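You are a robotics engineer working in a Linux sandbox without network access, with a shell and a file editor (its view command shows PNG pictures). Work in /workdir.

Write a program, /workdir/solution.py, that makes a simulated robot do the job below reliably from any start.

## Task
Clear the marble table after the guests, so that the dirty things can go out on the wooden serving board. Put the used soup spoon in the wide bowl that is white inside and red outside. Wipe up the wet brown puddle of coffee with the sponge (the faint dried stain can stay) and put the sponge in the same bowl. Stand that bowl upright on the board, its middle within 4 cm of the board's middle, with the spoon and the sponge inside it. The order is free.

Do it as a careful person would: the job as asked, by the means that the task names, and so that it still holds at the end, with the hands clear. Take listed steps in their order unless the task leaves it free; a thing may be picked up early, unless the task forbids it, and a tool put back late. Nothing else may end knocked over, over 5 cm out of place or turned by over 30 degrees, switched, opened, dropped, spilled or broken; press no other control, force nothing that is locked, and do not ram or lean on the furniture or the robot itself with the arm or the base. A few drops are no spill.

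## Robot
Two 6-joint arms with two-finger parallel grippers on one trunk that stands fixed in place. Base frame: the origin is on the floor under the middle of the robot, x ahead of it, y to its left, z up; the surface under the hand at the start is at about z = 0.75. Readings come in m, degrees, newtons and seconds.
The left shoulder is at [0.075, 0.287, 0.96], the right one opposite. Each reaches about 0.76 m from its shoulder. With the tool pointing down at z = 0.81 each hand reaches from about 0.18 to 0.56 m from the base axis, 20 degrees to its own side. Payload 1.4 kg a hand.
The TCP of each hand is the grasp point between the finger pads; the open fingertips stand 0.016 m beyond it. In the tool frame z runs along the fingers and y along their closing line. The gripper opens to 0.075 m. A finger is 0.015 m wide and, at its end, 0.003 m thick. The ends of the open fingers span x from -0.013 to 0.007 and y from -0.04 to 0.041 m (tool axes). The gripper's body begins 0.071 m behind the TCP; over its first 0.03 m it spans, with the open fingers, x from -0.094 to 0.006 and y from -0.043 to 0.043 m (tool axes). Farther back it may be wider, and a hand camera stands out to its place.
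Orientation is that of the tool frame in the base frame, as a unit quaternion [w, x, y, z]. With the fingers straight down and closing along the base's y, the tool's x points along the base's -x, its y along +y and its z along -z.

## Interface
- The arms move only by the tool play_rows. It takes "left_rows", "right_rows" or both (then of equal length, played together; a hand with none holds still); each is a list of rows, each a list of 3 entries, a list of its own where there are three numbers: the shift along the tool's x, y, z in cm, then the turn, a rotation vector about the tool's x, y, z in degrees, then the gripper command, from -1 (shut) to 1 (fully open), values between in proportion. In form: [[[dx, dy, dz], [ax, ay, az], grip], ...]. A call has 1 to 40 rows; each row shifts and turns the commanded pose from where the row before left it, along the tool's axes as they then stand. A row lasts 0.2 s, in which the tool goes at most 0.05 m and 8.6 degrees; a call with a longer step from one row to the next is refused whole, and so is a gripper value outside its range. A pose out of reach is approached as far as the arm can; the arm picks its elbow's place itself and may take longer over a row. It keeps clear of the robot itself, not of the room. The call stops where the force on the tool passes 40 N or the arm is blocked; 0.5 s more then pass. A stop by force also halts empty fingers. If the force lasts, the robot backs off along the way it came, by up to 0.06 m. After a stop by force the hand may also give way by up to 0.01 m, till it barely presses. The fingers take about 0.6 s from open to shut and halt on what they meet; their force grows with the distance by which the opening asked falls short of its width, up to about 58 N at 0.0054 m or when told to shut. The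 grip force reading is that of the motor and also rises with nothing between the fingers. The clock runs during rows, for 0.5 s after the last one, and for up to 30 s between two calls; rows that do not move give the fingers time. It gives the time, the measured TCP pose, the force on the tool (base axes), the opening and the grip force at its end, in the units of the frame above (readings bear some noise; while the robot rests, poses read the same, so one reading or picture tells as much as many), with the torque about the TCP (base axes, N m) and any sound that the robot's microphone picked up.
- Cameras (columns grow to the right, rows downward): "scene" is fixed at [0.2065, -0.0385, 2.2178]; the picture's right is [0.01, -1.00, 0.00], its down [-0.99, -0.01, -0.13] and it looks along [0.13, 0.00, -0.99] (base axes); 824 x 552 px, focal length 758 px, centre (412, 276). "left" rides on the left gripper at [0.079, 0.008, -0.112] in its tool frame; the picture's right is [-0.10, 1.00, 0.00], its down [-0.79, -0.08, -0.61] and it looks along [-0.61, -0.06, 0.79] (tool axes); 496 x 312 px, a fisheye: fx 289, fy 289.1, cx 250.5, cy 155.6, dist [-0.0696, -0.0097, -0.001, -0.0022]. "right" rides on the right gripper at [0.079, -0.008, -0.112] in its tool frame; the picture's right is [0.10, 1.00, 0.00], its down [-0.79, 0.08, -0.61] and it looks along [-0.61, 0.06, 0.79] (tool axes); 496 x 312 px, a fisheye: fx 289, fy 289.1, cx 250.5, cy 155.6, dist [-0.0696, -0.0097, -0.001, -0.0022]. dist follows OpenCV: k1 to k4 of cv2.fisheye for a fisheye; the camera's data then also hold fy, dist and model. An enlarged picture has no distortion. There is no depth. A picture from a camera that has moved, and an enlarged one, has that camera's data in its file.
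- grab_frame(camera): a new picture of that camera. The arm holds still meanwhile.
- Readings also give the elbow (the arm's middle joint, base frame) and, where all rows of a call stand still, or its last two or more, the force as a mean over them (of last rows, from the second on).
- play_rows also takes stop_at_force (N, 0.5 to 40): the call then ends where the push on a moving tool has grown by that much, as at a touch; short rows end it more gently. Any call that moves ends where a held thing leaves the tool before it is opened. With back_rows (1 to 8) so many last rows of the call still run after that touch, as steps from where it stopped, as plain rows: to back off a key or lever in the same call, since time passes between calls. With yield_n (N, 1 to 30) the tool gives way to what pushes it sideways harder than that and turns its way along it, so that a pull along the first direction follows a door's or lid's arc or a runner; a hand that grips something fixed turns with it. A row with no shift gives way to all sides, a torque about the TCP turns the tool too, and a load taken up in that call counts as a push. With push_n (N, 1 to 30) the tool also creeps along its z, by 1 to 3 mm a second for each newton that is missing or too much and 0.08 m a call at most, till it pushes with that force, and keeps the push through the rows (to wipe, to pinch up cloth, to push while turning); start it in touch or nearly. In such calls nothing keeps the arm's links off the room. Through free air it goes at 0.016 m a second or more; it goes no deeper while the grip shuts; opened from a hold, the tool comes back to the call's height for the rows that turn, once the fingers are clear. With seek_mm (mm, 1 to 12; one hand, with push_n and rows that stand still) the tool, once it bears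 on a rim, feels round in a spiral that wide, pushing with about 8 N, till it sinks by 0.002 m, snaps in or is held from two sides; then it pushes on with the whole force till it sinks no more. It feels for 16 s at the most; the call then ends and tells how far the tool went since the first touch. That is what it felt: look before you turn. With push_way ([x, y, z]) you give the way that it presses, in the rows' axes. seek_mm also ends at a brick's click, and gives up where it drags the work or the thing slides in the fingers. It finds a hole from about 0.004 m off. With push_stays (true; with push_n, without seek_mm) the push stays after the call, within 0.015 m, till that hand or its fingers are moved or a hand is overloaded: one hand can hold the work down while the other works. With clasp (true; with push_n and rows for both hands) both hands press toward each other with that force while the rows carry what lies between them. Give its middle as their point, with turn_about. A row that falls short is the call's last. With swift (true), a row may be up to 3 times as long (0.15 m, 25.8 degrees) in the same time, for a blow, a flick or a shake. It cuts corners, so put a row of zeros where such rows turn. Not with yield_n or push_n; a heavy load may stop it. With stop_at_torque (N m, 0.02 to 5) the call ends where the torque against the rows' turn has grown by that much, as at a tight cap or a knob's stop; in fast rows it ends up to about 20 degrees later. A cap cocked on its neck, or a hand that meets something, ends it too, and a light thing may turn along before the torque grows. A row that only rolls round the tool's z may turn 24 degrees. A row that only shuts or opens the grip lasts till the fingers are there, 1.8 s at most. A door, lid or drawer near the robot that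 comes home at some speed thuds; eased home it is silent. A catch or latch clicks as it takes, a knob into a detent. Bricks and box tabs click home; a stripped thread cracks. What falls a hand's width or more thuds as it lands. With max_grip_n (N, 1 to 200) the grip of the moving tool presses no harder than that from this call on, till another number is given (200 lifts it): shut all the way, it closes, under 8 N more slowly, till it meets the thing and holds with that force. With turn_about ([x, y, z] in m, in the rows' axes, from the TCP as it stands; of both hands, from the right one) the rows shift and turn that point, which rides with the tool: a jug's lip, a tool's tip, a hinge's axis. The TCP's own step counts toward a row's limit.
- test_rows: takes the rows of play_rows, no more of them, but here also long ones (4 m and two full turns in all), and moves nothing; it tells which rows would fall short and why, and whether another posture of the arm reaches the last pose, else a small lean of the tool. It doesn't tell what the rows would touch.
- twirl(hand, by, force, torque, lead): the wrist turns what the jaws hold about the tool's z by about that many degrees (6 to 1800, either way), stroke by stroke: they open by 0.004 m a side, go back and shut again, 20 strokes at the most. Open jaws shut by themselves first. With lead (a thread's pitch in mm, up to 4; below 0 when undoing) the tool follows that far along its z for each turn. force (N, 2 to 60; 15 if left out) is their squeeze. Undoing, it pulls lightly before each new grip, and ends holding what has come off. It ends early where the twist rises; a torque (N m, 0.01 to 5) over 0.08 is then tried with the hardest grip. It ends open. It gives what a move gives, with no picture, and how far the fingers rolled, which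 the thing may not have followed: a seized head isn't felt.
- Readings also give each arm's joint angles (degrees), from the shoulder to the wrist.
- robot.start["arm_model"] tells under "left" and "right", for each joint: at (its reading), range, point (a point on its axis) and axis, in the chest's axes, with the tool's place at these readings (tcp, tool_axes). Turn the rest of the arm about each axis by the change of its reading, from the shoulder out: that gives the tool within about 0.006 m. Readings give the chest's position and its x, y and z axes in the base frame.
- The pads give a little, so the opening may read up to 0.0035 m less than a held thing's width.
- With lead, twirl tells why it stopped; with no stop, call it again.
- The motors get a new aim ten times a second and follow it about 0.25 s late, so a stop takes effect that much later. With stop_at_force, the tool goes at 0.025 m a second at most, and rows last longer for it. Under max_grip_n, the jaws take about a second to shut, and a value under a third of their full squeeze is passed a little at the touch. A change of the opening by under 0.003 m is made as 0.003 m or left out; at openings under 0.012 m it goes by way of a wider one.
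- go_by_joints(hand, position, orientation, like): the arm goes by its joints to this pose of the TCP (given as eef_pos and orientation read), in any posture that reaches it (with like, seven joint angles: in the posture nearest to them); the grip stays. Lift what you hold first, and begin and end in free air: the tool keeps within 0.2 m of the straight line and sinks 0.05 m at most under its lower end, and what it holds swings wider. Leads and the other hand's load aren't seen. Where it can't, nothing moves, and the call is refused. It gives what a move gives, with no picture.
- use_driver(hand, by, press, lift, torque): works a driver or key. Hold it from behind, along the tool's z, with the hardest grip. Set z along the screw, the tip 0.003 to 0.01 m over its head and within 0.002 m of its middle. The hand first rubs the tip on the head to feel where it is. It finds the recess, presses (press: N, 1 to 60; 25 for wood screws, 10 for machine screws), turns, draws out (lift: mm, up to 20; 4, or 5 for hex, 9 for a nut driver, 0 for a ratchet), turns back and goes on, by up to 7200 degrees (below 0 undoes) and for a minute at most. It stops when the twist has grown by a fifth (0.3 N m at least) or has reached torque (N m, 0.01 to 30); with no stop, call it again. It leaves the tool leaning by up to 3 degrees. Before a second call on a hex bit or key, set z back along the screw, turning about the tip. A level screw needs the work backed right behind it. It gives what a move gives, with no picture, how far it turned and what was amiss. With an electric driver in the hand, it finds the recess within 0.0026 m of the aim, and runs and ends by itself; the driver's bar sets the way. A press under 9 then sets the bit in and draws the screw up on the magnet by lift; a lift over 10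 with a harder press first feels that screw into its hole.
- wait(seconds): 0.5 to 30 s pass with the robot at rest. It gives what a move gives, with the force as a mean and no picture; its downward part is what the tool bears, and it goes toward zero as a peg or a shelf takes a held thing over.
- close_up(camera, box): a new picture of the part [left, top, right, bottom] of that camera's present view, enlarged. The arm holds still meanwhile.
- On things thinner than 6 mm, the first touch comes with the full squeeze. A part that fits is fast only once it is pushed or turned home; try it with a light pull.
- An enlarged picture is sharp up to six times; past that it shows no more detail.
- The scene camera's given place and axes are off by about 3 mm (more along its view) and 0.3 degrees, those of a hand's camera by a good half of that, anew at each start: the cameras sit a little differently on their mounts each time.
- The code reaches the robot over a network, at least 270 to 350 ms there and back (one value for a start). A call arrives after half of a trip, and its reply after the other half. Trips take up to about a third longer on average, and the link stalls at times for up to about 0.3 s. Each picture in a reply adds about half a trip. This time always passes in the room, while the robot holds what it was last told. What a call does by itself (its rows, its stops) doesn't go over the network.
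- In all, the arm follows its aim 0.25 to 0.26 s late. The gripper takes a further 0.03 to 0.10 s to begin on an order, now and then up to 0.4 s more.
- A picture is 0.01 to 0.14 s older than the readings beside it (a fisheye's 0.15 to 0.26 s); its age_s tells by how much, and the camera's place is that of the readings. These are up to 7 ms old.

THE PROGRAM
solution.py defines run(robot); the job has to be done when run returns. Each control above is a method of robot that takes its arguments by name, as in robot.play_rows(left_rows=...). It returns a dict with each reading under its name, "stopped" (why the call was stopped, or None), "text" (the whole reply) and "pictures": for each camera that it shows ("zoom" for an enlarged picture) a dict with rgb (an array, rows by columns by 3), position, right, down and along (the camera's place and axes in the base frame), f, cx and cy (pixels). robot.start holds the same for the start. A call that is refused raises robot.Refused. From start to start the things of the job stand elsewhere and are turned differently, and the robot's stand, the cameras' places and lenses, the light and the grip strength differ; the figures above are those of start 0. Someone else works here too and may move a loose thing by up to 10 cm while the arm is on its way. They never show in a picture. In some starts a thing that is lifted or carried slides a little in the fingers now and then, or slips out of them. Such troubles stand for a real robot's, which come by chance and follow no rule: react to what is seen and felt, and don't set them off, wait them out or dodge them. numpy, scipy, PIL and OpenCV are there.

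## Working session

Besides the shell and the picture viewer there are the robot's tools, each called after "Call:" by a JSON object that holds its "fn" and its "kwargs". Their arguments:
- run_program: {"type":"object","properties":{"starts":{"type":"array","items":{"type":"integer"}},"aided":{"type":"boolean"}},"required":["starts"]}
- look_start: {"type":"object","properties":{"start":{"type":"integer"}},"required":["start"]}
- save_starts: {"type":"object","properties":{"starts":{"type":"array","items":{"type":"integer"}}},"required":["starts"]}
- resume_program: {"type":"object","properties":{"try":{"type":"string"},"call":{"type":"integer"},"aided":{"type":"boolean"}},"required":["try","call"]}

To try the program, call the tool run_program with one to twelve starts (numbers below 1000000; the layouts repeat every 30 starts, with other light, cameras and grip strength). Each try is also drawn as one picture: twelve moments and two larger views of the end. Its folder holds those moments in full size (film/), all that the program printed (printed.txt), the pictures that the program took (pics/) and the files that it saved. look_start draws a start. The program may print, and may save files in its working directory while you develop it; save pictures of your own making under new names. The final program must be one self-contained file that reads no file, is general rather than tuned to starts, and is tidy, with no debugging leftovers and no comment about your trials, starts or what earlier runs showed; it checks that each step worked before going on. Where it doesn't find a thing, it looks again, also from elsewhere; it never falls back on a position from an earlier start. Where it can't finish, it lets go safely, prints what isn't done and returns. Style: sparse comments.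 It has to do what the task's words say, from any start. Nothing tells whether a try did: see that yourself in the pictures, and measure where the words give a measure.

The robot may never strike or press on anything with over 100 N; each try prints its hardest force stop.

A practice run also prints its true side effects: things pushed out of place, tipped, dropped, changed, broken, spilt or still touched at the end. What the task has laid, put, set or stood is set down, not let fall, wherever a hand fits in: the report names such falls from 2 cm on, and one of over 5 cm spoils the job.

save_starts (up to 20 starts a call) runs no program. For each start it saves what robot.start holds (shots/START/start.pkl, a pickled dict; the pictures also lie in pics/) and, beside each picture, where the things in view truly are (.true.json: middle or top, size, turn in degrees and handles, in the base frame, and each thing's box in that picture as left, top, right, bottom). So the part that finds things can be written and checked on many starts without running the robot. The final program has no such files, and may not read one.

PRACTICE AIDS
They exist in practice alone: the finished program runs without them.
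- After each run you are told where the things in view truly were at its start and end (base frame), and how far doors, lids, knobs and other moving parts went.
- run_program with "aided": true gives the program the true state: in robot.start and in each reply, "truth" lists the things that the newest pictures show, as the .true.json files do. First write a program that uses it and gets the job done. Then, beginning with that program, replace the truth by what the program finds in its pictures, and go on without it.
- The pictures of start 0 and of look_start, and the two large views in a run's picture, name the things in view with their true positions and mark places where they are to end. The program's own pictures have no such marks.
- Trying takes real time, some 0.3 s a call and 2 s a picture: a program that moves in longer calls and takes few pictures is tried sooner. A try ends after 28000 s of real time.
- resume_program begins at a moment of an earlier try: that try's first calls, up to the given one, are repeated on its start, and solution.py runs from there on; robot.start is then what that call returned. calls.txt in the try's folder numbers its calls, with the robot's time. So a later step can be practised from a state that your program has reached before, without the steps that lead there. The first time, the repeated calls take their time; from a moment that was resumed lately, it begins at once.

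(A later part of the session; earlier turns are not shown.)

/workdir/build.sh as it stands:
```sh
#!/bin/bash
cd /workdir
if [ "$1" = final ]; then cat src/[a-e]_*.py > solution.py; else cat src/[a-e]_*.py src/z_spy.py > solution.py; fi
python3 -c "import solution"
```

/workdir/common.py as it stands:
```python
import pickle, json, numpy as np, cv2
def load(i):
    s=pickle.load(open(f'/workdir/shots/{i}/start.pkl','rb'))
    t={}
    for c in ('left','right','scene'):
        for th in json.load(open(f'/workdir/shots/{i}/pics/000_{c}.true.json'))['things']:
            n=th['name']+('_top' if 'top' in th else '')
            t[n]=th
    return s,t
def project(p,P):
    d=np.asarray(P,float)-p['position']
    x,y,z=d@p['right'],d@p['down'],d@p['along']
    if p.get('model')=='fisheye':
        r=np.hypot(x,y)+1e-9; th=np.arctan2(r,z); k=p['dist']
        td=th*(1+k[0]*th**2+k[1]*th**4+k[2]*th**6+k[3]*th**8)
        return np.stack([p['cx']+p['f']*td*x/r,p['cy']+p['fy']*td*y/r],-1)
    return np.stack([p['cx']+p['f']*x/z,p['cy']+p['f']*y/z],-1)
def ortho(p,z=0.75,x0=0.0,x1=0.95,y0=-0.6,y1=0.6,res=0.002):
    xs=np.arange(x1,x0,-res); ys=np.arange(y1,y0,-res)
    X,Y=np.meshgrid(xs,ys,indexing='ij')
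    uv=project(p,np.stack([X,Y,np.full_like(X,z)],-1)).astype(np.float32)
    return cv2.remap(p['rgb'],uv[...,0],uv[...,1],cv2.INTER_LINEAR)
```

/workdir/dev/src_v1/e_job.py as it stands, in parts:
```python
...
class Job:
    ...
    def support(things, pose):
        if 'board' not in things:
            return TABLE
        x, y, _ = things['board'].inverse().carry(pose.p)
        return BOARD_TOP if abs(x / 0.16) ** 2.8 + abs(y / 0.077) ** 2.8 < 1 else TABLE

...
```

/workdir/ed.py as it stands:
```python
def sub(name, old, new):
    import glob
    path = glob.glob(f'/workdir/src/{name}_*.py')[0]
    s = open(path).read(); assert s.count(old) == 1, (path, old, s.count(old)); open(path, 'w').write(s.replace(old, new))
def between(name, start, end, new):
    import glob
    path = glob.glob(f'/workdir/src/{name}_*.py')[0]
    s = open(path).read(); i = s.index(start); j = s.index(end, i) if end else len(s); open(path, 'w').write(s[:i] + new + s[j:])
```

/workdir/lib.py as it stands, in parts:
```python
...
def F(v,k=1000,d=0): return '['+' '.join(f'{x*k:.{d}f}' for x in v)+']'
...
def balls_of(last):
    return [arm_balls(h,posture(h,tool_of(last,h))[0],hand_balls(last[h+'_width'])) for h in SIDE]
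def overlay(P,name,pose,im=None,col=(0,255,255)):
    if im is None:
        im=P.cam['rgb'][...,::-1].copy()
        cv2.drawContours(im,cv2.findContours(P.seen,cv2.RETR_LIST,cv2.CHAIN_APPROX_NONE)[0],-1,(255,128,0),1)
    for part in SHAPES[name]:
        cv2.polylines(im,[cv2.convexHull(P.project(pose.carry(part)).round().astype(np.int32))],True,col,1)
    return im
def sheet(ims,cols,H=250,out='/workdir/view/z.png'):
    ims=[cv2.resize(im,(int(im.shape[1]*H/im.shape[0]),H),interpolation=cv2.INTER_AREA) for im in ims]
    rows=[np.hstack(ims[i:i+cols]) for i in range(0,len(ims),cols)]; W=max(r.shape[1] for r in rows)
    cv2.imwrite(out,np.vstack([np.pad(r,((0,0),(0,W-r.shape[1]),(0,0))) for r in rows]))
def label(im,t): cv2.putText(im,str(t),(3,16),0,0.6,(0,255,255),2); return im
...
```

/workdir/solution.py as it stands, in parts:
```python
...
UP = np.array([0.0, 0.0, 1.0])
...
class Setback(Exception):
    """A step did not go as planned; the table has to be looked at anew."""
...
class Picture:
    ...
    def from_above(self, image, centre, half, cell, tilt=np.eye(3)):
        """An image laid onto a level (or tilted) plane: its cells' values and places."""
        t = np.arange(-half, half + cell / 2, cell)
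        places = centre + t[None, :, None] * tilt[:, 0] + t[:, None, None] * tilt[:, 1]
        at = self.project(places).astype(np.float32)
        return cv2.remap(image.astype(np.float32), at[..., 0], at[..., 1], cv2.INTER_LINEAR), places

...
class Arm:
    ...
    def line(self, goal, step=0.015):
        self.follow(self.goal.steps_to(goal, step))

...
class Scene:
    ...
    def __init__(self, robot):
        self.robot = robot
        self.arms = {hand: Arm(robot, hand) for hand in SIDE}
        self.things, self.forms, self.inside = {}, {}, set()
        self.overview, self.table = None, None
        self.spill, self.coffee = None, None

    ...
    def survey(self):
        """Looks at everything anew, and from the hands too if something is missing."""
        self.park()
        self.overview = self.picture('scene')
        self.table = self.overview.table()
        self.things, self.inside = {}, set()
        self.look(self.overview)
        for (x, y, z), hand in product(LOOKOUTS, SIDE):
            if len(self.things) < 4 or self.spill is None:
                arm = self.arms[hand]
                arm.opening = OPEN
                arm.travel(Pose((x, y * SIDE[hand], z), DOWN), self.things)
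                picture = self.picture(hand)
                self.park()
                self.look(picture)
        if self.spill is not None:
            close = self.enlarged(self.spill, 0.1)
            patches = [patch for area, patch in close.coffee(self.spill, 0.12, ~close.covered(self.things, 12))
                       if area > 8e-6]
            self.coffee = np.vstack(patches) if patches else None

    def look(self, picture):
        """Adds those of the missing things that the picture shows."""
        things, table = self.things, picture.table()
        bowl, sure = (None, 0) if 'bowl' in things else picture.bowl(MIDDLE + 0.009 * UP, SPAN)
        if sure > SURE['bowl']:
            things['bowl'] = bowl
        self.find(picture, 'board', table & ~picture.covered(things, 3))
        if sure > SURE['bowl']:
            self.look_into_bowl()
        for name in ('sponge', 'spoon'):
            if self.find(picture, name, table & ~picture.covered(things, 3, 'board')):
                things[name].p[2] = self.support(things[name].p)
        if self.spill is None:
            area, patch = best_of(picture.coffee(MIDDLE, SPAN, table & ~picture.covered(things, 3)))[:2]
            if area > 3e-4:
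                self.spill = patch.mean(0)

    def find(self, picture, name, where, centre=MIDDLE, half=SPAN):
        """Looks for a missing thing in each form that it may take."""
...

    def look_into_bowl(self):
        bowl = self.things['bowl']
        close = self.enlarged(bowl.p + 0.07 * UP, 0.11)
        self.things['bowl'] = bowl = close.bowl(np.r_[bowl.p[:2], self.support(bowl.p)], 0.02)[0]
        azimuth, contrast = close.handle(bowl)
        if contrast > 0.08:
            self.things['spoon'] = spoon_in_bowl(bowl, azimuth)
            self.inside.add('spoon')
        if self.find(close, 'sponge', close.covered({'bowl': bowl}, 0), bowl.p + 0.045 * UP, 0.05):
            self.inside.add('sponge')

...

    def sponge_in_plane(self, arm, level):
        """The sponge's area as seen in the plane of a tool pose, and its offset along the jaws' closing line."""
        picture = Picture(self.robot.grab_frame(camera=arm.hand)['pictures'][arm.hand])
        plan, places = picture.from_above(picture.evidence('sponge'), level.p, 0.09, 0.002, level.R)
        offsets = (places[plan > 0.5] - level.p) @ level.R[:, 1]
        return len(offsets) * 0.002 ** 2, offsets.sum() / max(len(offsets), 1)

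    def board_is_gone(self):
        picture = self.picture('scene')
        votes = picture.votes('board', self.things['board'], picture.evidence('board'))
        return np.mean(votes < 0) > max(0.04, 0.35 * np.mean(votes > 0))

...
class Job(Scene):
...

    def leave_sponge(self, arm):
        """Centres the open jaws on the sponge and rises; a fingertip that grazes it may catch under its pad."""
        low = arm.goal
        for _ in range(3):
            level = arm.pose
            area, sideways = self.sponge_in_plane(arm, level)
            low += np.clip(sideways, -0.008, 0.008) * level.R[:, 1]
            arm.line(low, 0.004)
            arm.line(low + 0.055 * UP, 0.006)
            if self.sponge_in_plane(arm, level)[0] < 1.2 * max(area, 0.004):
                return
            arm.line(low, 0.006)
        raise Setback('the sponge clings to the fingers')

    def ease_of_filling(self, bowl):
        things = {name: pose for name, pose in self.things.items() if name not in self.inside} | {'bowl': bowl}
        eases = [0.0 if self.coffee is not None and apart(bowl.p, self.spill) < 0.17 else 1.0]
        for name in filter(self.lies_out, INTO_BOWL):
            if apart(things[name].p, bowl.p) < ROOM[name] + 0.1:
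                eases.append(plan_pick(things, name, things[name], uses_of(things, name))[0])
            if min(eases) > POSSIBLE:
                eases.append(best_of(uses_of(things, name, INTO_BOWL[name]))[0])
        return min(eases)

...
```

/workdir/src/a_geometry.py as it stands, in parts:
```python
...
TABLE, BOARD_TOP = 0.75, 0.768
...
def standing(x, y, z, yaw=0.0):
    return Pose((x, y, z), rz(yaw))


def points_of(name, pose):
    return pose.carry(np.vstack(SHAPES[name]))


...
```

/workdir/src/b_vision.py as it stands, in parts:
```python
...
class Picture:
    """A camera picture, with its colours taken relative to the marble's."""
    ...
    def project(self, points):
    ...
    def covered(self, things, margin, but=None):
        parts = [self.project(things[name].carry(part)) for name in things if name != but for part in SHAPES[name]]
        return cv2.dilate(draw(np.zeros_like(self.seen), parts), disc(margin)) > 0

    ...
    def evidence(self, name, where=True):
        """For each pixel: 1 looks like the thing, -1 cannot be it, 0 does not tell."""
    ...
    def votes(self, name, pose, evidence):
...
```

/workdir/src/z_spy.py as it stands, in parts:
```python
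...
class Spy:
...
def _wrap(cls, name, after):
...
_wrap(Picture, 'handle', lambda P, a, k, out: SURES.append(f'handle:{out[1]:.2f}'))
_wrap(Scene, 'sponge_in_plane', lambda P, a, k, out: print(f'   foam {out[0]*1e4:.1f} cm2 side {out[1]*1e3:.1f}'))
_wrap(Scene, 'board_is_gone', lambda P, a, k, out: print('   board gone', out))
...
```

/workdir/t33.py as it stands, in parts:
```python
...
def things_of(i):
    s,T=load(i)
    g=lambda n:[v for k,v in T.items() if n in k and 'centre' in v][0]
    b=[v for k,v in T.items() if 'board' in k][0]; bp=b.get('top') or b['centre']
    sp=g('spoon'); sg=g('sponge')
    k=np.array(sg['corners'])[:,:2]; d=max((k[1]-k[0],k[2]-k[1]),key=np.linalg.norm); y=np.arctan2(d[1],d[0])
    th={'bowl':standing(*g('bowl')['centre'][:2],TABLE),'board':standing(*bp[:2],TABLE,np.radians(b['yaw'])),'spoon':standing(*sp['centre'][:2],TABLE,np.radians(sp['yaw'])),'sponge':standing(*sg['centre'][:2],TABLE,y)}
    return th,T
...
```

View /workdir/runs/045_start129/film.png

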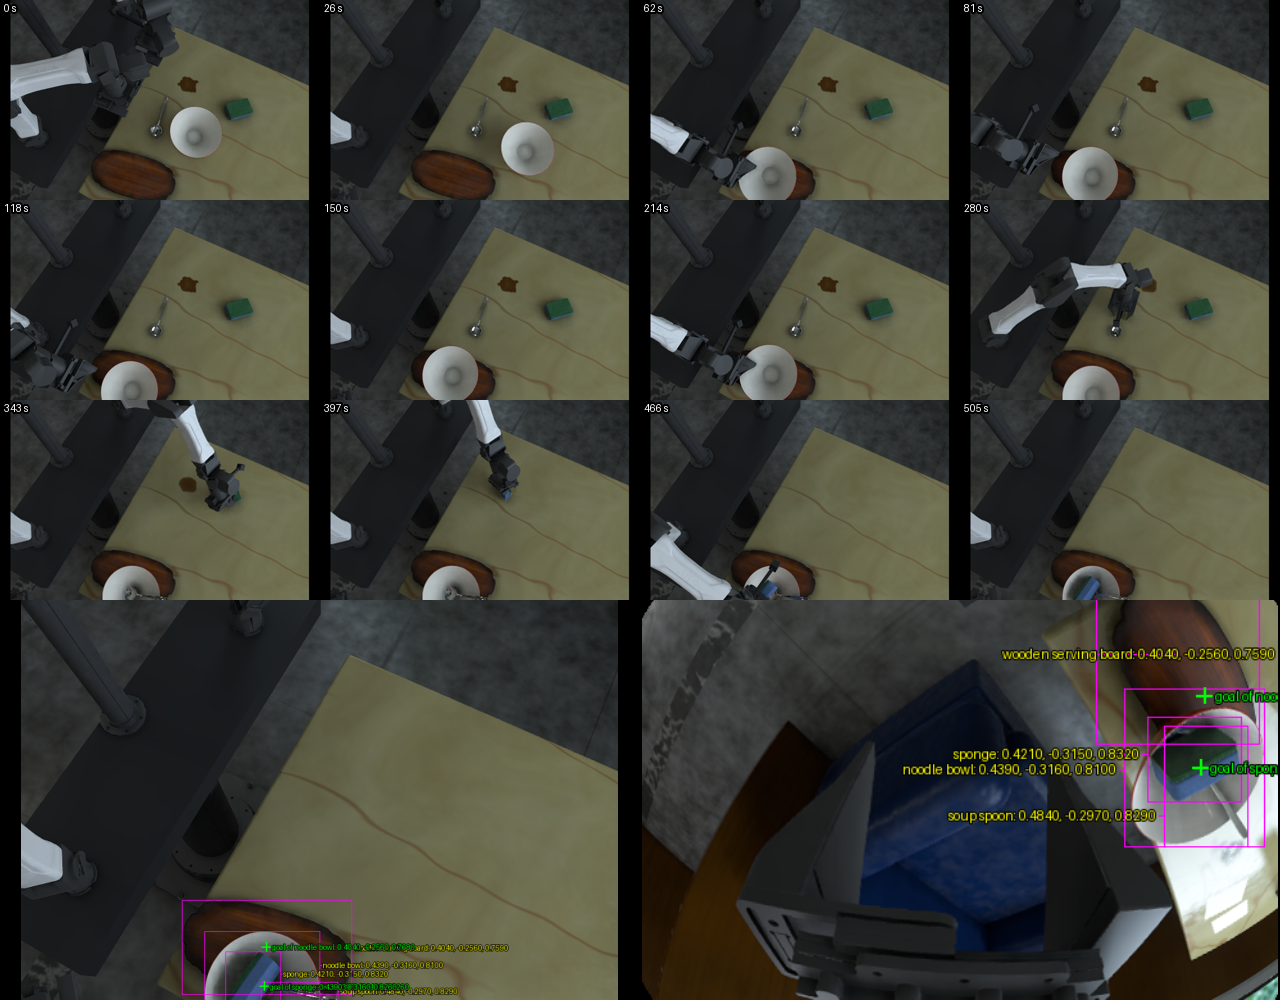

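```bash
cd /workdir && cat > t34.py <<'E'
from lib import *
fr=pickle.load(open('runs/045_start129/frames.pkl','rb'))
f=[x for x in fr if x['n']==38][0]
P=Picture(f['cam'],balls_of(f['last']))
table=P.table()
bowl=standing(.406,-.266,.768)
ev=P.evidence('board',table&~P.covered({'bowl':bowl},3))
im=P.cam['rgb'][...,::-1].copy()
e=np.dstack([(ev<0)*200,table*60,(ev>0)*255]).astype(np.uint8)
for x in (im,e):
    overlay(P,'board',standing(.426,-.308,.75,np.radians(45)),x); overlay(P,'board',standing(.402,-.263,.75,np.radians(12)),x,(0,255,0))
for p in (standing(.426,-.308,.75,np.radians(45)),standing(.402,-.263,.75,np.radians(12))):
    v=P.votes('board',p,ev); print((v>0).sum(),(v<0).sum(),len(v))
ims=[im,e]
sheet(ims,2,500)
ims=[]
for r in (120,121,124,128):
  fr=pickle.load(open(f'runs/045_start{r}/frames.pkl','rb'))
  for f in [x for x in fr if 'sponge_in_plane' in x['who']][:2]+[x for x in fr if 'sponge_in_plane' in x['who']][-2:]:
    P=Picture(f['cam']); im=P.cam['rgb'][...,::-1].copy()
    cv2.drawContours(im,cv2.findContours((P.evidence('sponge')>0).astype(np.uint8),cv2.RETR_LIST,cv2.CHAIN_APPROX_NONE)[0],-1,(0,255,255),1)
    ims.append(label(im,f'{r} {f["n"]}'))
sheet(ims,4,250,'view/y.png')
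E
python3 t34.py
```

```text
3443 78 19081
3631 142 24746Traceback (most recent call last):
  File "/workdir/t34.py", line 23, in <module>
    sheet(ims,4,250,'view/y.png')
    ~~~~~^^^^^^^^^^^^^^^^^^^^^^^^
  File "/workdir/lib.py", line 17, in sheet
    rows=[np.hstack(ims[i:i+cols]) for i in range(0,len(ims),cols)]; W=max(r.shape[1] for r in rows)
                                                                       ~~~^^^^^^^^^^^^^^^^^^^^^^^^^^
ValueError: max() iterable argument is empty
```

View /workdir/view/z.png

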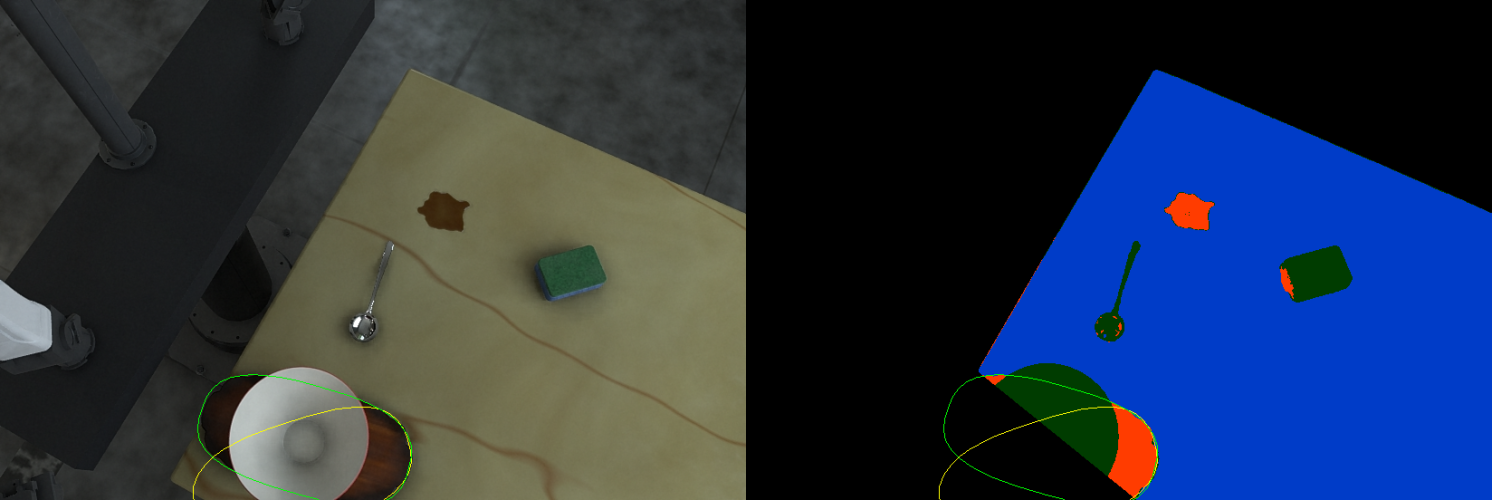

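View /workdir/view/y.png

```text
The path /workdir/view/y.png does not exist. Please provide a valid path.
```

```bash
cd /workdir && sed -i "s/'sponge_in_plane' in/'leave_sponge' in/g" t34.py && python3 t34.py
```

```text
3443 78 19081
3631 142 24746
```

View /workdir/view/y.png

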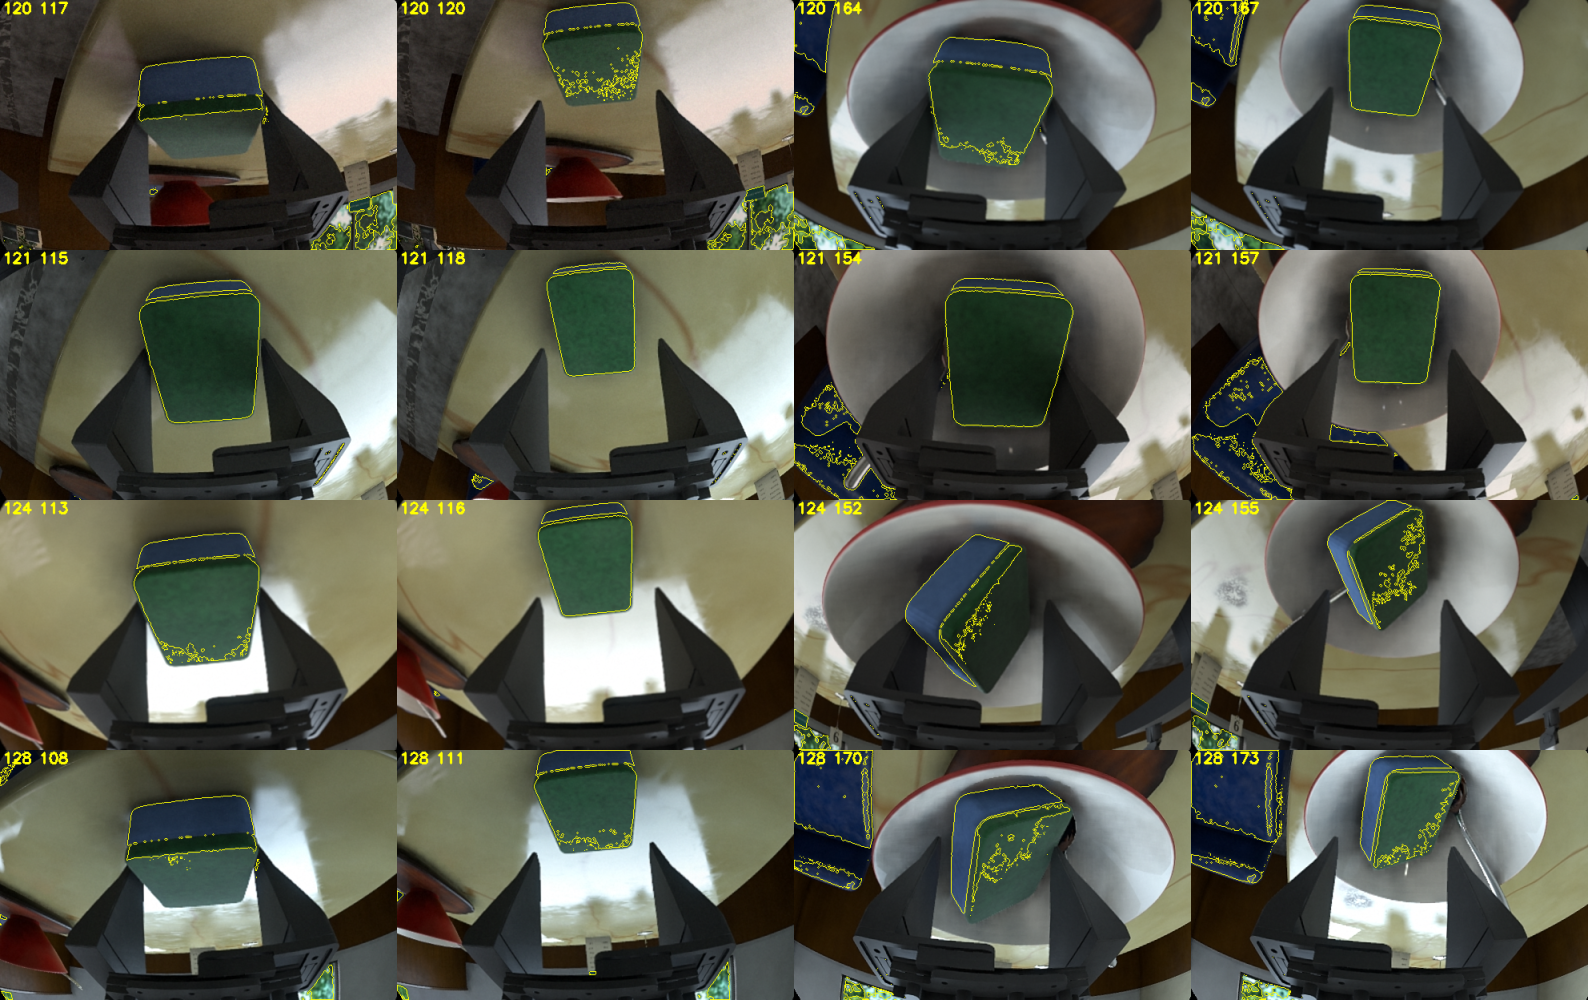

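```bash
cd /workdir && python3 - <<'E'
from ed import *
between('e',"    def leave_sponge(","    def ease_of_filling",'''    def leave_sponge(self, arm):
        """Centres the open jaws on the sponge and rises; a fingertip that grazes it may catch under its pad."""
        low = arm.goal
        for _ in range(3):
            covered, sideways = self.sponge_at_jaws(arm)
            low += np.clip(sideways[covered].sum() / max(covered.sum(), 1), -0.008, 0.008) * low.R[:, 1]
            arm.line(low, 0.004)
            views = []
            for height in (0.04, 0.06):
                arm.line(low + height * UP, 0.006)
                views.append(self.sponge_at_jaws(arm)[0])
            if np.all(views, 0).sum() < 0.86 * np.any(views, 0).sum() + 20:
                return
            arm.line(low, 0.006)
        raise Setback('the sponge clings to the fingers')

''')
between('e',"    def sponge_in_plane(","    def board_is_gone",'''    def sponge_at_jaws(self, arm):
        """Which cells round the TCP the sponge covers in the hand's view, and their places along the closing line."""
        picture, tool = Picture(self.robot.grab_frame(camera=arm.hand)['pictures'][arm.hand]), arm.pose
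        plan, places = picture.from_above(picture.evidence('sponge'), tool.p, 0.06, 0.002, tool.R)
        return cv2.blur(plan, (3, 3)) > 0.3, (places - tool.p) @ tool.R[:, 1]

''')
sub('z',"""_wrap(Scene, 'sponge_in_plane', lambda P, a, k, out: print(f'   foam {out[0]*1e4:.1f} cm2 side {out[1]*1e3:.1f}'))""",
"""FOAM = [np.zeros((61, 61), bool)]
def _foam(P, a, k, out):
    c, s = out; print(f'   foam {c.sum()} side {1e3 * s[c].sum() / max(c.sum(), 1):.1f} iou {(c & FOAM[0]).sum() / max((c | FOAM[0]).sum(), 1):.2f}'); FOAM[0] = c
_wrap(Scene, 'sponge_at_jaws', _foam)""")
sub('e','''        self.overview, self.table = None, None
''','''        self.overview, self.table, self.board = None, False, None
''')
sub('e','''        self.table = self.overview.table()
        self.things, self.inside = {}, set()
        self.look(self.overview)
''','''        self.table = self.table | self.overview.table()
        self.things, self.inside = {}, set()
        self.look(self.overview, self.table)
''')
sub('e','''                self.look(picture)
''','''                self.look(picture, picture.table())
''')
sub('e','''    def look(self, picture):
        """Adds those of the missing things that the picture shows."""
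        things, table = self.things, picture.table()
''','''    def look(self, picture, table):
        """Adds those of the missing things that the picture shows."""
        things = self.things
''')
sub('e','''        self.find(picture, 'board', table & ~picture.covered(things, 3))
''','''        if 'board' not in things:
            self.find_board(picture, table & ~picture.covered(things, 3))
''')
sub('e','''    def look_into_bowl(self):''','''    def find_board(self, picture, where):
        """The bowl may hide most of the board, so it keeps its last pose unless another fits clearly better."""
        evidence = picture.evidence('board', where)
        self.find(picture, 'board', where)
        old, new = (None if pose is None else picture.votes('board', pose, evidence).sum()
                    for pose in (self.board, self.things.get('board')))
        if old is not None and old >= 0.9 * (new or 0):
            self.things['board'] = self.board
        self.board = self.things.get('board')

    def look_into_bowl(self):''')
E
cat > dev/r14.py <<'E'

def run(robot):
    s = Spy(robot); job = Job(s); arm = job.arms['right']
    f = job.sponge_at_jaws; n = []
    def g(*a):
        out = f(*a); n.append(1)
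        return (out[0], 0.0*out[1]) if len(n) == 1 else out
    job.sponge_at_jaws = g
    job.leave_sponge(arm)
E
cat src/[a-e]_*.py src/z_spy.py dev/r14.py > solution.py
```

```text
(no output)
```

Call:
{"fn": "resume_program", "kwargs": {"try": "033_start104", "call": 137, "aided": true}}

```text
start 104: the program ran to its end; ended at 277 s after 13 calls; force stops 0; side effects: none; picture: runs/046_start104/film.png
truly, at the start (base frame, m): soup spoon middle [0.305, 0.029, 0.759], turned -87.0 degrees; noodle bowl middle [0.54, -0.07, 0.792], turned 180.0 degrees; sponge middle [0.553, 0.216, 0.766]; wooden serving board top [0.534, -0.349, 0.768], turned -17.0 degrees
truly, at the end (base frame, m): soup spoon middle [0.589, -0.361, 0.834], turned 144.0 degrees; noodle bowl middle [0.532, -0.336, 0.81], turned 148.0 degrees; sponge middle [0.529, -0.337, 0.823]; wooden serving board middle [0.534, -0.349, 0.759], turned -17.0 degrees
#1 pic right g spoon[588 -361 833]t42y145 bowl[532 -336 810]t0y148 sponge[521 -336 825]top0.843 board[534 -349 759]t0y-17
   foam 1920 side 5.9 iou 0.00
#2 262s r line<leave_sponge p[528 -334 830] err[0 0 0] rot[0.0 0.0 0.0] F[3 -0 -1] w75.0 g0 
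#3 264s r line<leave_sponge p[530 -334 872] err[2 -0 2] rot[0.1 -0.8 0.0] F[-1 0 -3] w75.0 g0 
#4 pic right g sponge[519 -335 836]top0.86
   foam 1131 side 4.2 iou 0.56
#5 266s r line<leave_sponge p[531 -334 896] err[3 0 5] rot[0.1 -1.0 0.0] F[-5 -0 -1] w75.0 g0 
#6 pic right g sponge[521 -336 860]top0.882
   foam 1124 side 3.7 iou 0.95
#7 270s r line<leave_sponge p[532 -334 838] err[5 0 8] rot[0.2 -1.6 0.0] F[-0 1 2] w75.0 g0 
#8 pic right g spoon[589 -361 834]t42y144 sponge[529 -337 823]top0.848
   foam 1502 side -0.2 iou 0.73
#9 272s r line<leave_sponge p[530 -334 834] err[2 0 4] rot[0.2 -0.9 0.0] F[-6 0 0] w75.0 g0 
#10 274s r line<leave_sponge p[532 -333 875] err[4 1 5] rot[0.2 -1.0 0.2] F[-1 0 -2] w75.0 g0 
#11 pic right g
   foam 873 side -3.7 iou 0.52
#12 276s r line<leave_sponge p[529 -333 894] err[1 1 4] rot[0.2 -0.9 0.3] F[-1 -0 -4] w75.0 g0 
#13 pic right g
   foam 658 side -5.9 iou 0.74
```

```bash
cd /workdir && ./build.sh && ls shots | sort -n | tr '\n' ' '; ls *.py | tr '\n' ' '; df -h . | tail -1
```

```text
0 1 2 3 4 5 6 7 8 9 10 11 12 13 14 15 16 17 18 19 30 31 32 33 34 35 36 37 38 39 40 41 42 43 44 45 46 47 48 49 60 61 62 63 64 65 66 67 68 69 70 71 72 73 74 75 76 77 78 79 common.py ed.py falls.py fr.py kin.py lib.py mont.py ov.py solution.py t1.py t10.py t11.py t12.py t13.py t14.py t15.py t16.py t17.py t18.py t19.py t2.py t20.py t21.py t22.py t23.py t24.py t25.py t26.py t3.py t30.py t31.py t32.py t33.py t34.py t4.py t5.py t6.py t7.py t8.py t9.py /dev/vda        252G  6.3G   75G   8% /
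```

```bash
cd /workdir && cat > t35.py <<'E'
from t33 import *
import os
ims=[]
for i in sorted(int(x) for x in os.listdir('shots')):
    s,T=load(i); th,T=things_of(i)
    P=Picture(s['pictures']['scene']); h,w=P.seen.shape
    th['placed']=standing(*th['board'].p[:2],BOARD_TOP)
    out={}
    for n,p in th.items():
        uv=P.project(points_of('bowl' if n=='placed' else n,p))
        out[n]=int(min(uv.min(),(w-uv[:,0]).min(),(h-uv[:,1]).min()))
    c=P.cam
    print(i,F(c['position'],1,2),F(c['along'],1,2),round(c['f']),{k:v for k,v in out.items() if v<20})
E
python3 t35.py
```

```text
0 [0.21 -0.04 2.22] [0.13 0.00 -0.99] 758 {}
1 [0.57 -0.29 1.82] [-0.15 0.30 -0.94] 758 {'board': -5, 'placed': 2}
2 [0.61 0.07 2.19] [-0.12 -0.07 -0.99] 758 {}
3 [0.68 0.15 1.77] [-0.30 -0.18 -0.94] 565 {}
4 [0.76 -0.37 2.18] [-0.23 0.27 -0.94] 758 {}
5 [0.70 -0.08 1.80] [-0.30 0.13 -0.95] 612 {'board': 18}
6 [0.36 0.01 1.82] [-0.02 0.00 -1.00] 498 {}
7 [0.57 -0.16 2.12] [-0.20 0.14 -0.97] 758 {}
8 [0.34 0.07 1.83] [0.08 -0.06 -1.00] 659 {}
9 [0.33 -0.26 1.82] [0.02 0.26 -0.97] 610 {}
10 [0.60 -0.19 1.80] [-0.24 0.12 -0.96] 615 {}
11 [0.76 0.07 1.82] [-0.36 -0.03 -0.93] 621 {}
12 [0.69 0.15 1.78] [-0.29 -0.14 -0.95] 613 {}
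13 [0.76 0.02 1.80] [-0.37 0.01 -0.93] 661 {}
14 [0.57 -0.07 1.86] [-0.22 0.01 -0.98] 649 {}
15 [0.61 0.08 1.82] [-0.15 -0.08 -0.99] 610 {}
16 [0.40 0.11 1.91] [0.05 -0.06 -1.00] 640 {}
17 [0.41 0.06 1.89] [-0.01 0.04 -1.00] 566 {}
18 [0.41 0.07 2.16] [-0.04 -0.06 -1.00] 758 {}
19 [0.76 -0.16 2.10] [-0.32 0.18 -0.93] 758 {}
30 [0.58 -0.14 1.85] [-0.16 0.18 -0.97] 739 {'board': -18, 'placed': 4}
31 [0.54 -0.09 1.87] [-0.14 0.14 -0.98] 749 {'board': -9, 'placed': 7}
32 [0.59 0.08 1.83] [-0.14 -0.11 -0.98] 616 {}
33 [0.49 -0.02 1.83] [-0.12 0.01 -0.99] 717 {}
34 [0.54 0.03 1.91] [-0.12 -0.08 -0.99] 516 {}
35 [0.64 -0.10 2.17] [-0.17 0.11 -0.98] 758 {}
36 [0.84 0.16 2.10] [-0.36 -0.13 -0.92] 758 {}
37 [0.64 -0.20 1.74] [-0.33 0.24 -0.91] 714 {'board': -16}
38 [0.44 0.12 1.82] [-0.05 -0.14 -0.99] 633 {}
39 [0.62 -0.06 1.82] [-0.23 0.03 -0.97] 741 {}
40 [0.65 -0.12 1.79] [-0.22 0.01 -0.97] 635 {}
41 [0.40 -0.06 1.89] [-0.04 0.13 -0.99] 519 {}
42 [0.75 0.07 1.77] [-0.34 -0.04 -0.94] 578 {'board': 6}
43 [0.60 0.01 1.85] [-0.22 0.03 -0.97] 673 {}
44 [0.68 0.01 2.18] [-0.22 -0.07 -0.97] 758 {}
45 [0.55 -0.01 1.83] [-0.12 0.06 -0.99] 699 {'board': 13}
46 [0.52 0.04 1.91] [-0.09 -0.05 -0.99] 479 {}
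47 [0.72 -0.01 2.20] [-0.24 0.01 -0.97] 758 {}
48 [0.56 0.26 2.12] [-0.12 -0.20 -0.97] 758 {}
49 [0.66 -0.07 1.77] [-0.32 0.14 -0.94] 749 {}
60 [0.61 -0.00 1.85] [-0.22 -0.04 -0.98] 567 {}
61 [0.61 0.06 1.86] [-0.17 -0.06 -0.98] 581 {}
62 [0.46 0.05 1.86] [0.01 -0.07 -1.00] 683 {}
63 [0.44 0.04 1.83] [-0.07 0.02 -1.00] 749 {}
64 [0.50 -0.04 1.92] [-0.11 0.07 -0.99] 667 {'board': 18}
65 [0.52 0.18 1.82] [-0.14 -0.13 -0.98] 538 {}
66 [0.28 -0.17 1.79] [0.15 0.25 -0.96] 602 {}
67 [0.38 -0.23 1.76] [-0.01 0.26 -0.97] 693 {}
68 [0.39 0.24 1.79] [0.03 -0.31 -0.95] 735 {}
69 [0.61 -0.02 1.82] [-0.21 -0.02 -0.98] 653 {}
70 [0.75 -0.13 2.13] [-0.24 0.01 -0.97] 758 {}
71 [0.63 0.04 1.87] [-0.25 0.02 -0.97] 642 {}
72 [0.75 0.11 1.76] [-0.33 -0.10 -0.94] 605 {'board': 13}
73 [0.67 0.19 1.81] [-0.26 -0.17 -0.95] 553 {}
74 [0.47 -0.19 1.87] [-0.04 0.14 -0.99] 583 {}
75 [0.63 -0.05 1.82] [-0.19 0.10 -0.98] 687 {'board': 11}
76 [0.27 -0.03 2.26] [0.12 0.00 -0.99] 758 {}
77 [0.68 0.21 1.82] [-0.27 -0.16 -0.95] 516 {}
78 [0.57 0.21 1.76] [-0.19 -0.22 -0.96] 635 {}
79 [0.30 -0.01 1.84] [0.08 0.03 -1.00] 607 {}
```

Call:
{"fn": "run_program", "kwargs": {"starts": [129,132,133,134,135,136,137,138,139,158,159,160], "aided": true}}

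```text
start 129: the program ran to its end; ended at 294 s after 169 calls; force stops 0; side effects: none; picture: runs/047_start129/film.png
truly, at the start (base frame, m): soup spoon middle [0.391, -0.006, 0.759], turned -79.0 degrees; noodle bowl middle [0.54, -0.02, 0.792], turned 180.0 degrees; sponge middle [0.654, 0.158, 0.766]; wooden serving board top [0.404, -0.256, 0.768], turned 12.0 degrees; wooden serving board middle [0.404, -0.256, 0.759], turned 12.0 degrees
truly, at the end (base frame, m): soup spoon middle [0.455, -0.226, 0.832], turned -147.0 degrees; noodle bowl middle [0.408, -0.258, 0.81], turned 147.0 degrees; sponge middle [0.396, -0.26, 0.827]; wooden serving board top [0.404, -0.256, 0.768], turned 12.0 degrees; wooden serving board middle [0.404, -0.256, 0.759], turned 12.0 degrees
............................................................................................................................................................................................................................................................................................................................................................................................................................................................................................................................................................................................................................................................................................................................................................................................................................................................................................................................................................................................................................................................................................................................................................................................................................................................................................................................................................................................................................................................................................................................................................................................................................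.......................................................................................................................................................................................................................................................................................................................................................................................................................................................................................................................................................................................................................................................................................................................................................................................................................................................................................................................................................................

start 132: the program ran to its end; ended at 446 s after 260 calls; force stops 0; side effects: none; picture: runs/047_start132/film.png
truly, at the start (base frame, m): soup spoon middle [0.399, -0.092, 0.759], turned -64.0 degrees; noodle bowl middle [0.545, 0.028, 0.792], turned 44.0 degrees; sponge middle [0.476, 0.289, 0.766]; wooden serving board top [0.73, -0.114, 0.768], turned -125.0 degrees
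truly, at the end (base frame, m): soup spoon middle [0.798, -0.105, 0.834], turned 171.0 degrees; noodle bowl middle [0.735, -0.113, 0.81], turned -20.0 degrees; sponge middle [0.732, -0.117, 0.821]; wooden serving board top [0.73, -0.114, 0.768], turned -125.0 degrees
.................................................................................................................................................................................................................................................................................................................................................................................................................................................................................................................................................................................................................................................................................................................................................................................................................................................................................................................................................................................................................................................................................................................................................................................................................................................................................................................................................................................................................................................................................................................................................................................................................................................................................................................................................................................................................................................................................................................................................................................................................................................................................................................................................................................................................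..................................................................................................................................................................................................................................................................................................................................................................................

start 133: the program ran to its end; ended at 364 s after 207 calls; force stops 0; side effects: none; picture: runs/047_start133/film.png
truly, at the start (base frame, m): soup spoon middle [0.381, 0.059, 0.759], turned 165.0 degrees; noodle bowl middle [0.602, -0.002, 0.792], turned -7.0 degrees; sponge middle [0.597, 0.299, 0.766]; wooden serving board top [0.448, -0.256, 0.768], turned -172.0 degrees; wooden serving board middle [0.448, -0.256, 0.759], turned -172.0 degrees
truly, at the end (base frame, m): soup spoon middle [0.458, -0.196, 0.833], turned -103.0 degrees; noodle bowl middle [0.449, -0.257, 0.81], turned -40.0 degrees; sponge middle [0.441, -0.266, 0.826]; wooden serving board middle [0.448, -0.256, 0.759], turned -172.0 degrees
...............................................................................................................................................................................................................................................................................................................................................................................................................................................................................................................................................................................................................................................................................................................................................................................................................................................................................................................................................................................................................................................................................................................................................................................................................................................................................................................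....................................................................................................................................................................................................................................................................................................................................................................................................................................................................................................................................................................................................................................................................................................................................................................................................................................................................................................................................................................................................................................................................................................................................................................................................................................................................................

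start 134: the program ran to its end; ended at 262 s after 151 calls; force stops 0; side effects: none; picture: runs/047_start134/film.png
truly, at the start (base frame, m): soup spoon middle [0.305, 0.029, 0.759], turned -87.0 degrees; noodle bowl middle [0.54, -0.07, 0.792], turned 180.0 degrees; sponge middle [0.553, 0.216, 0.766]; wooden serving board top [0.534, -0.349, 0.768], turned -17.0 degrees
truly, at the end (base frame, m): soup spoon middle [0.561, -0.402, 0.835], turned 121.0 degrees; noodle bowl middle [0.534, -0.341, 0.81], turned 152.0 degrees; sponge middle [0.536, -0.331, 0.824]; wooden serving board top [0.534, -0.349, 0.768], turned -17.0 degrees; wooden serving board middle [0.534, -0.349, 0.759], turned -17.0 degrees
...........................................................................................................................................................................................................................................................................................................................................................................................................................................................................................................................................................................................................................................................................................................................................................................................................................................................................................................................................................................................................................................................................................................................................................................................................................................................................................................................................................................................................................................................................................................................................................................................................................................................................................................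........................................................................................................................................................................................................................................................................................................................................................................................................................................................................................................................................................................................................................................................................................................................................................................................................................................................................................

start 135: the program ran to its end; ended at 294 s after 165 calls; force stops 0; side effects: none; picture: runs/047_start135/film.png
truly, at the start (base frame, m): soup spoon middle [0.357, 0.001, 0.759], turned 55.0 degrees; noodle bowl middle [0.665, 0.027, 0.792], turned 173.0 degrees; sponge middle [0.642, 0.261, 0.766]; wooden serving board top [0.556, -0.204, 0.768], turned 6.0 degrees; wooden serving board middle [0.556, -0.204, 0.759], turned 6.0 degrees
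truly, at the end (base frame, m): soup spoon middle [0.552, -0.257, 0.832], turned 93.0 degrees; noodle bowl middle [0.555, -0.199, 0.81], turned 160.0 degrees; sponge middle [0.564, -0.193, 0.824]; wooden serving board top [0.556, -0.204, 0.768], turned 6.0 degrees
....................................................................................................................................................................................................................................................................................................................................................................................................................................................................................................................................................................................................................................................................................................................................................................................................................................................................................................................................................................................................................................................................................................................................................................................................................................................................................................................................................................................................................................................................................................................................................................................................................................................................................................................................................................................................................................................................................................................................................................................................................................................................................................................................................................................................................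...............................................................................................................................................................................................................................................................................................................................................................................

start 136: the program ran to its end; ended at 290 s after 170 calls; force stops 0; side effects: none; picture: runs/047_start136/film.png
truly, at the start (base frame, m): soup spoon middle [0.366, 0.041, 0.759], turned 124.0 degrees; noodle bowl middle [0.555, 0.038, 0.792], turned 177.0 degrees; sponge middle [0.742, 0.23, 0.766]; wooden serving board top [0.547, -0.239, 0.768], turned 149.0 degrees; wooden serving board middle [0.547, -0.239, 0.759], turned 149.0 degrees
truly, at the end (base frame, m): soup spoon middle [0.595, -0.209, 0.83], turned -138.0 degrees; noodle bowl middle [0.546, -0.229, 0.81], turned 152.0 degrees; sponge middle [0.544, -0.237, 0.828]
.................................................................................................................................................................................................................................................................................................................................................................................................................................................................................................................................................................................................................................................................................................................................................................................................................................................................................................................................................................................................................................................................................................................................................................................................................................................................................................................................................................................................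..................................................................................................................................................................................................................................................................................................................................................................................................................................................................................................................................................................................................................................................................................................................................................................................................................................................................................................................................................................................................................................................................................................................................................................................................

start 137: the program ran to its end; ended at 335 s after 177 calls; force stops 0; side effects: none; picture: runs/047_start137/film.png
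truly, at the start (base frame, m): soup spoon middle [0.328, 0.057, 0.759], turned 108.0 degrees; noodle bowl middle [0.583, 0.002, 0.792], turned 8.0 degrees; sponge middle [0.695, 0.217, 0.766]; wooden serving board top [0.395, -0.22, 0.768], turned -9.0 degrees; wooden serving board middle [0.395, -0.22, 0.759], turned -9.0 degrees
truly, at the end (base frame, m): soup spoon middle [0.402, -0.142, 0.837], turned -94.0 degrees; noodle bowl middle [0.395, -0.211, 0.81], turned -5.0 degrees; sponge middle [0.389, -0.218, 0.821]; wooden serving board top [0.395, -0.22, 0.768], turned -9.0 degrees; wooden serving board middle [0.395, -0.22, 0.759], turned -9.0 degrees
.........................................................................................................................................................................................................................................................................................................................................................................................................................................................................................................................................................................................................................................................................................................................................................................................................................................................................................................................................................................................................................................................................................................................................................................................................................................................................................................................................................................................................................................................................................................................................................................................................................................................................................................................................................................................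..........................................................................................................................................................................................................................................................................................................................................................................................................................................................................................................................................................................................................................................................................................................................................................................................................

start 138: the program ran to its end; ended at 259 s after 152 calls; force stops 0; side effects: none; picture: runs/047_start138/film.png
truly, at the start (base frame, m): soup spoon middle [0.321, -0.042, 0.759], turned -171.0 degrees; noodle bowl middle [0.554, 0.004, 0.792], turned 100.0 degrees; sponge middle [0.533, 0.185, 0.766]; wooden serving board top [0.575, -0.236, 0.768], turned 12.0 degrees; wooden serving board middle [0.575, -0.236, 0.759], turned 12.0 degrees
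truly, at the end (base frame, m): soup spoon middle [0.623, -0.216, 0.83], turned -164.0 degrees; noodle bowl middle [0.574, -0.232, 0.81], turned 70.0 degrees; sponge middle [0.562, -0.232, 0.828]
.........................................................................................................................................................................................................................................................................................................................................................................................................................................................................................................................................................................................................................................................................................................................................................................................................................................................................................................................................................................................................................................................................................................................................................................................................................................................................................................................................................................................................................................................................................................................................................................................................................................................................................................................................................................................................................................................................................................................................................................................................................................................................................................................................................................................................................................................................................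..........................................................................................................................................................................................................................................................................................................

start 139: the program ran to its end; ended at 288 s after 173 calls; force stops 0; side effects: none; picture: runs/047_start139/film.png
truly, at the start (base frame, m): soup spoon middle [0.318, 0.05, 0.759], turned 51.0 degrees; noodle bowl middle [0.584, 0.066, 0.792], turned 99.0 degrees; sponge middle [0.558, 0.312, 0.766]; wooden serving board top [0.389, -0.171, 0.768], turned 178.0 degrees; wooden serving board middle [0.389, -0.171, 0.759], turned 178.0 degrees
truly, at the end (base frame, m): soup spoon middle [0.421, -0.09, 0.837], turned -96.0 degrees; noodle bowl middle [0.413, -0.162, 0.81], turned 84.0 degrees; sponge middle [0.41, -0.167, 0.822]; wooden serving board middle [0.389, -0.171, 0.759], turned 178.0 degrees
.................................................................................................................................................................................................................................................................................................................................................................................................................................................................................................................................................................................................................................................................................................................................................................................................................................................................................................................................................................................................................................................................................................................................................................................................................................................................................................................................................................................................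..................................................................................................................................................................................................................................................................................................................................................................................................................................................................................................................................................................................................................................................................................................................................................................................................................................................................................................................................................................................................................................................................................................................................................................................................

start 158: the program ran to its end; ended at 319 s after 177 calls; force stops 0; side effects: none; picture: runs/047_start158/film.png
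truly, at the start (base frame, m): soup spoon middle [0.398, 0.005, 0.759], turned -89.0 degrees; noodle bowl middle [0.576, -0.019, 0.792], turned 88.0 degrees; sponge middle [0.618, 0.199, 0.766]; wooden serving board top [0.52, -0.247, 0.768], turned 171.0 degrees; wooden serving board middle [0.52, -0.247, 0.759], turned 171.0 degrees
truly, at the end (base frame, m): soup spoon middle [0.567, -0.242, 0.829], turned -166.0 degrees; noodle bowl middle [0.519, -0.252, 0.81], turned 77.0 degrees; sponge middle [0.504, -0.247, 0.828]
.................................................................................................................................................................................................................................................................................................................................................................................................................................................................................................................................................................................................................................................................................................................................................................................................................................................................................................................................................................................................................................................................................................................................................................................................................................................................................................................................................................................................................................................................................................................................................................................................................................................................................................................................................................................................................................................................................................................................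..................................................................................................................................................................................................................................................................................................................................................................................................................................................................................................................................................................................................................................................................

start 159: the program ran to its end; ended at 340 s after 192 calls; force stops 0; side effects: none; picture: runs/047_start159/film.png
truly, at the start (base frame, m): soup spoon middle [0.391, -0.006, 0.759], turned -79.0 degrees; noodle bowl middle [0.54, -0.02, 0.792], turned 180.0 degrees; sponge middle [0.654, 0.158, 0.766]; wooden serving board top [0.404, -0.256, 0.768], turned 12.0 degrees; wooden serving board middle [0.404, -0.256, 0.759], turned 12.0 degrees
truly, at the end (base frame, m): soup spoon middle [0.43, -0.316, 0.836], turned 113.0 degrees; noodle bowl middle [0.401, -0.254, 0.81], turned 145.0 degrees; sponge middle [0.393, -0.249, 0.824]; wooden serving board middle [0.404, -0.256, 0.759], turned 12.0 degrees
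................................................................................................................................................................................................................................................................................................................................................................................................................................................................................................................................................................................................................................................................................................................................................................................................................................................................................................................................................................................................................................................................................................................................................................................................................................................................................................................................................................................................................................................................................................................................................................................................................................................................................................................................................................................................................................................................................................................................................................................................................................................................................................................................................................................................................................................................................................................................................................................................................................................................................................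...................................................................................................

start 160: the program ran to its end; ended at 351 s after 195 calls; force stops 0; side effects: none; picture: runs/047_start160/film.png
truly, at the start (base frame, m): soup spoon middle [0.358, 0.082, 0.759], turned 44.0 degrees; noodle bowl middle [0.497, -0.087, 0.792], turned -144.0 degrees; sponge middle [0.699, -0.035, 0.766]; wooden serving board top [0.408, -0.333, 0.768], turned -33.0 degrees; wooden serving board middle [0.408, -0.333, 0.759], turned -33.0 degrees
truly, at the end (base frame, m): soup spoon middle [0.419, -0.277, 0.831], turned -115.0 degrees; noodle bowl middle [0.406, -0.332, 0.81], turned -168.0 degrees; sponge middle [0.408, -0.342, 0.824]; wooden serving board top [0.408, -0.333, 0.768], turned -33.0 degrees; wooden serving board middle [0.408, -0.333, 0.759], turned -33.0 degrees
.......................................................................................................................................................................................................................................................................................................................................................................................................................................................................................................................................................................................................................................................................................................................................................................................................................................................................................................................................................................................................................................................................................................................................................................................................................................................................................................................................................................................................................................................................................................................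............................................................................................................................................................................................................................................................................................................................................................................................................................................................................................................................................................................................................................................................................................................................................................................................................................................................................................................................................................................................................................................................................
```

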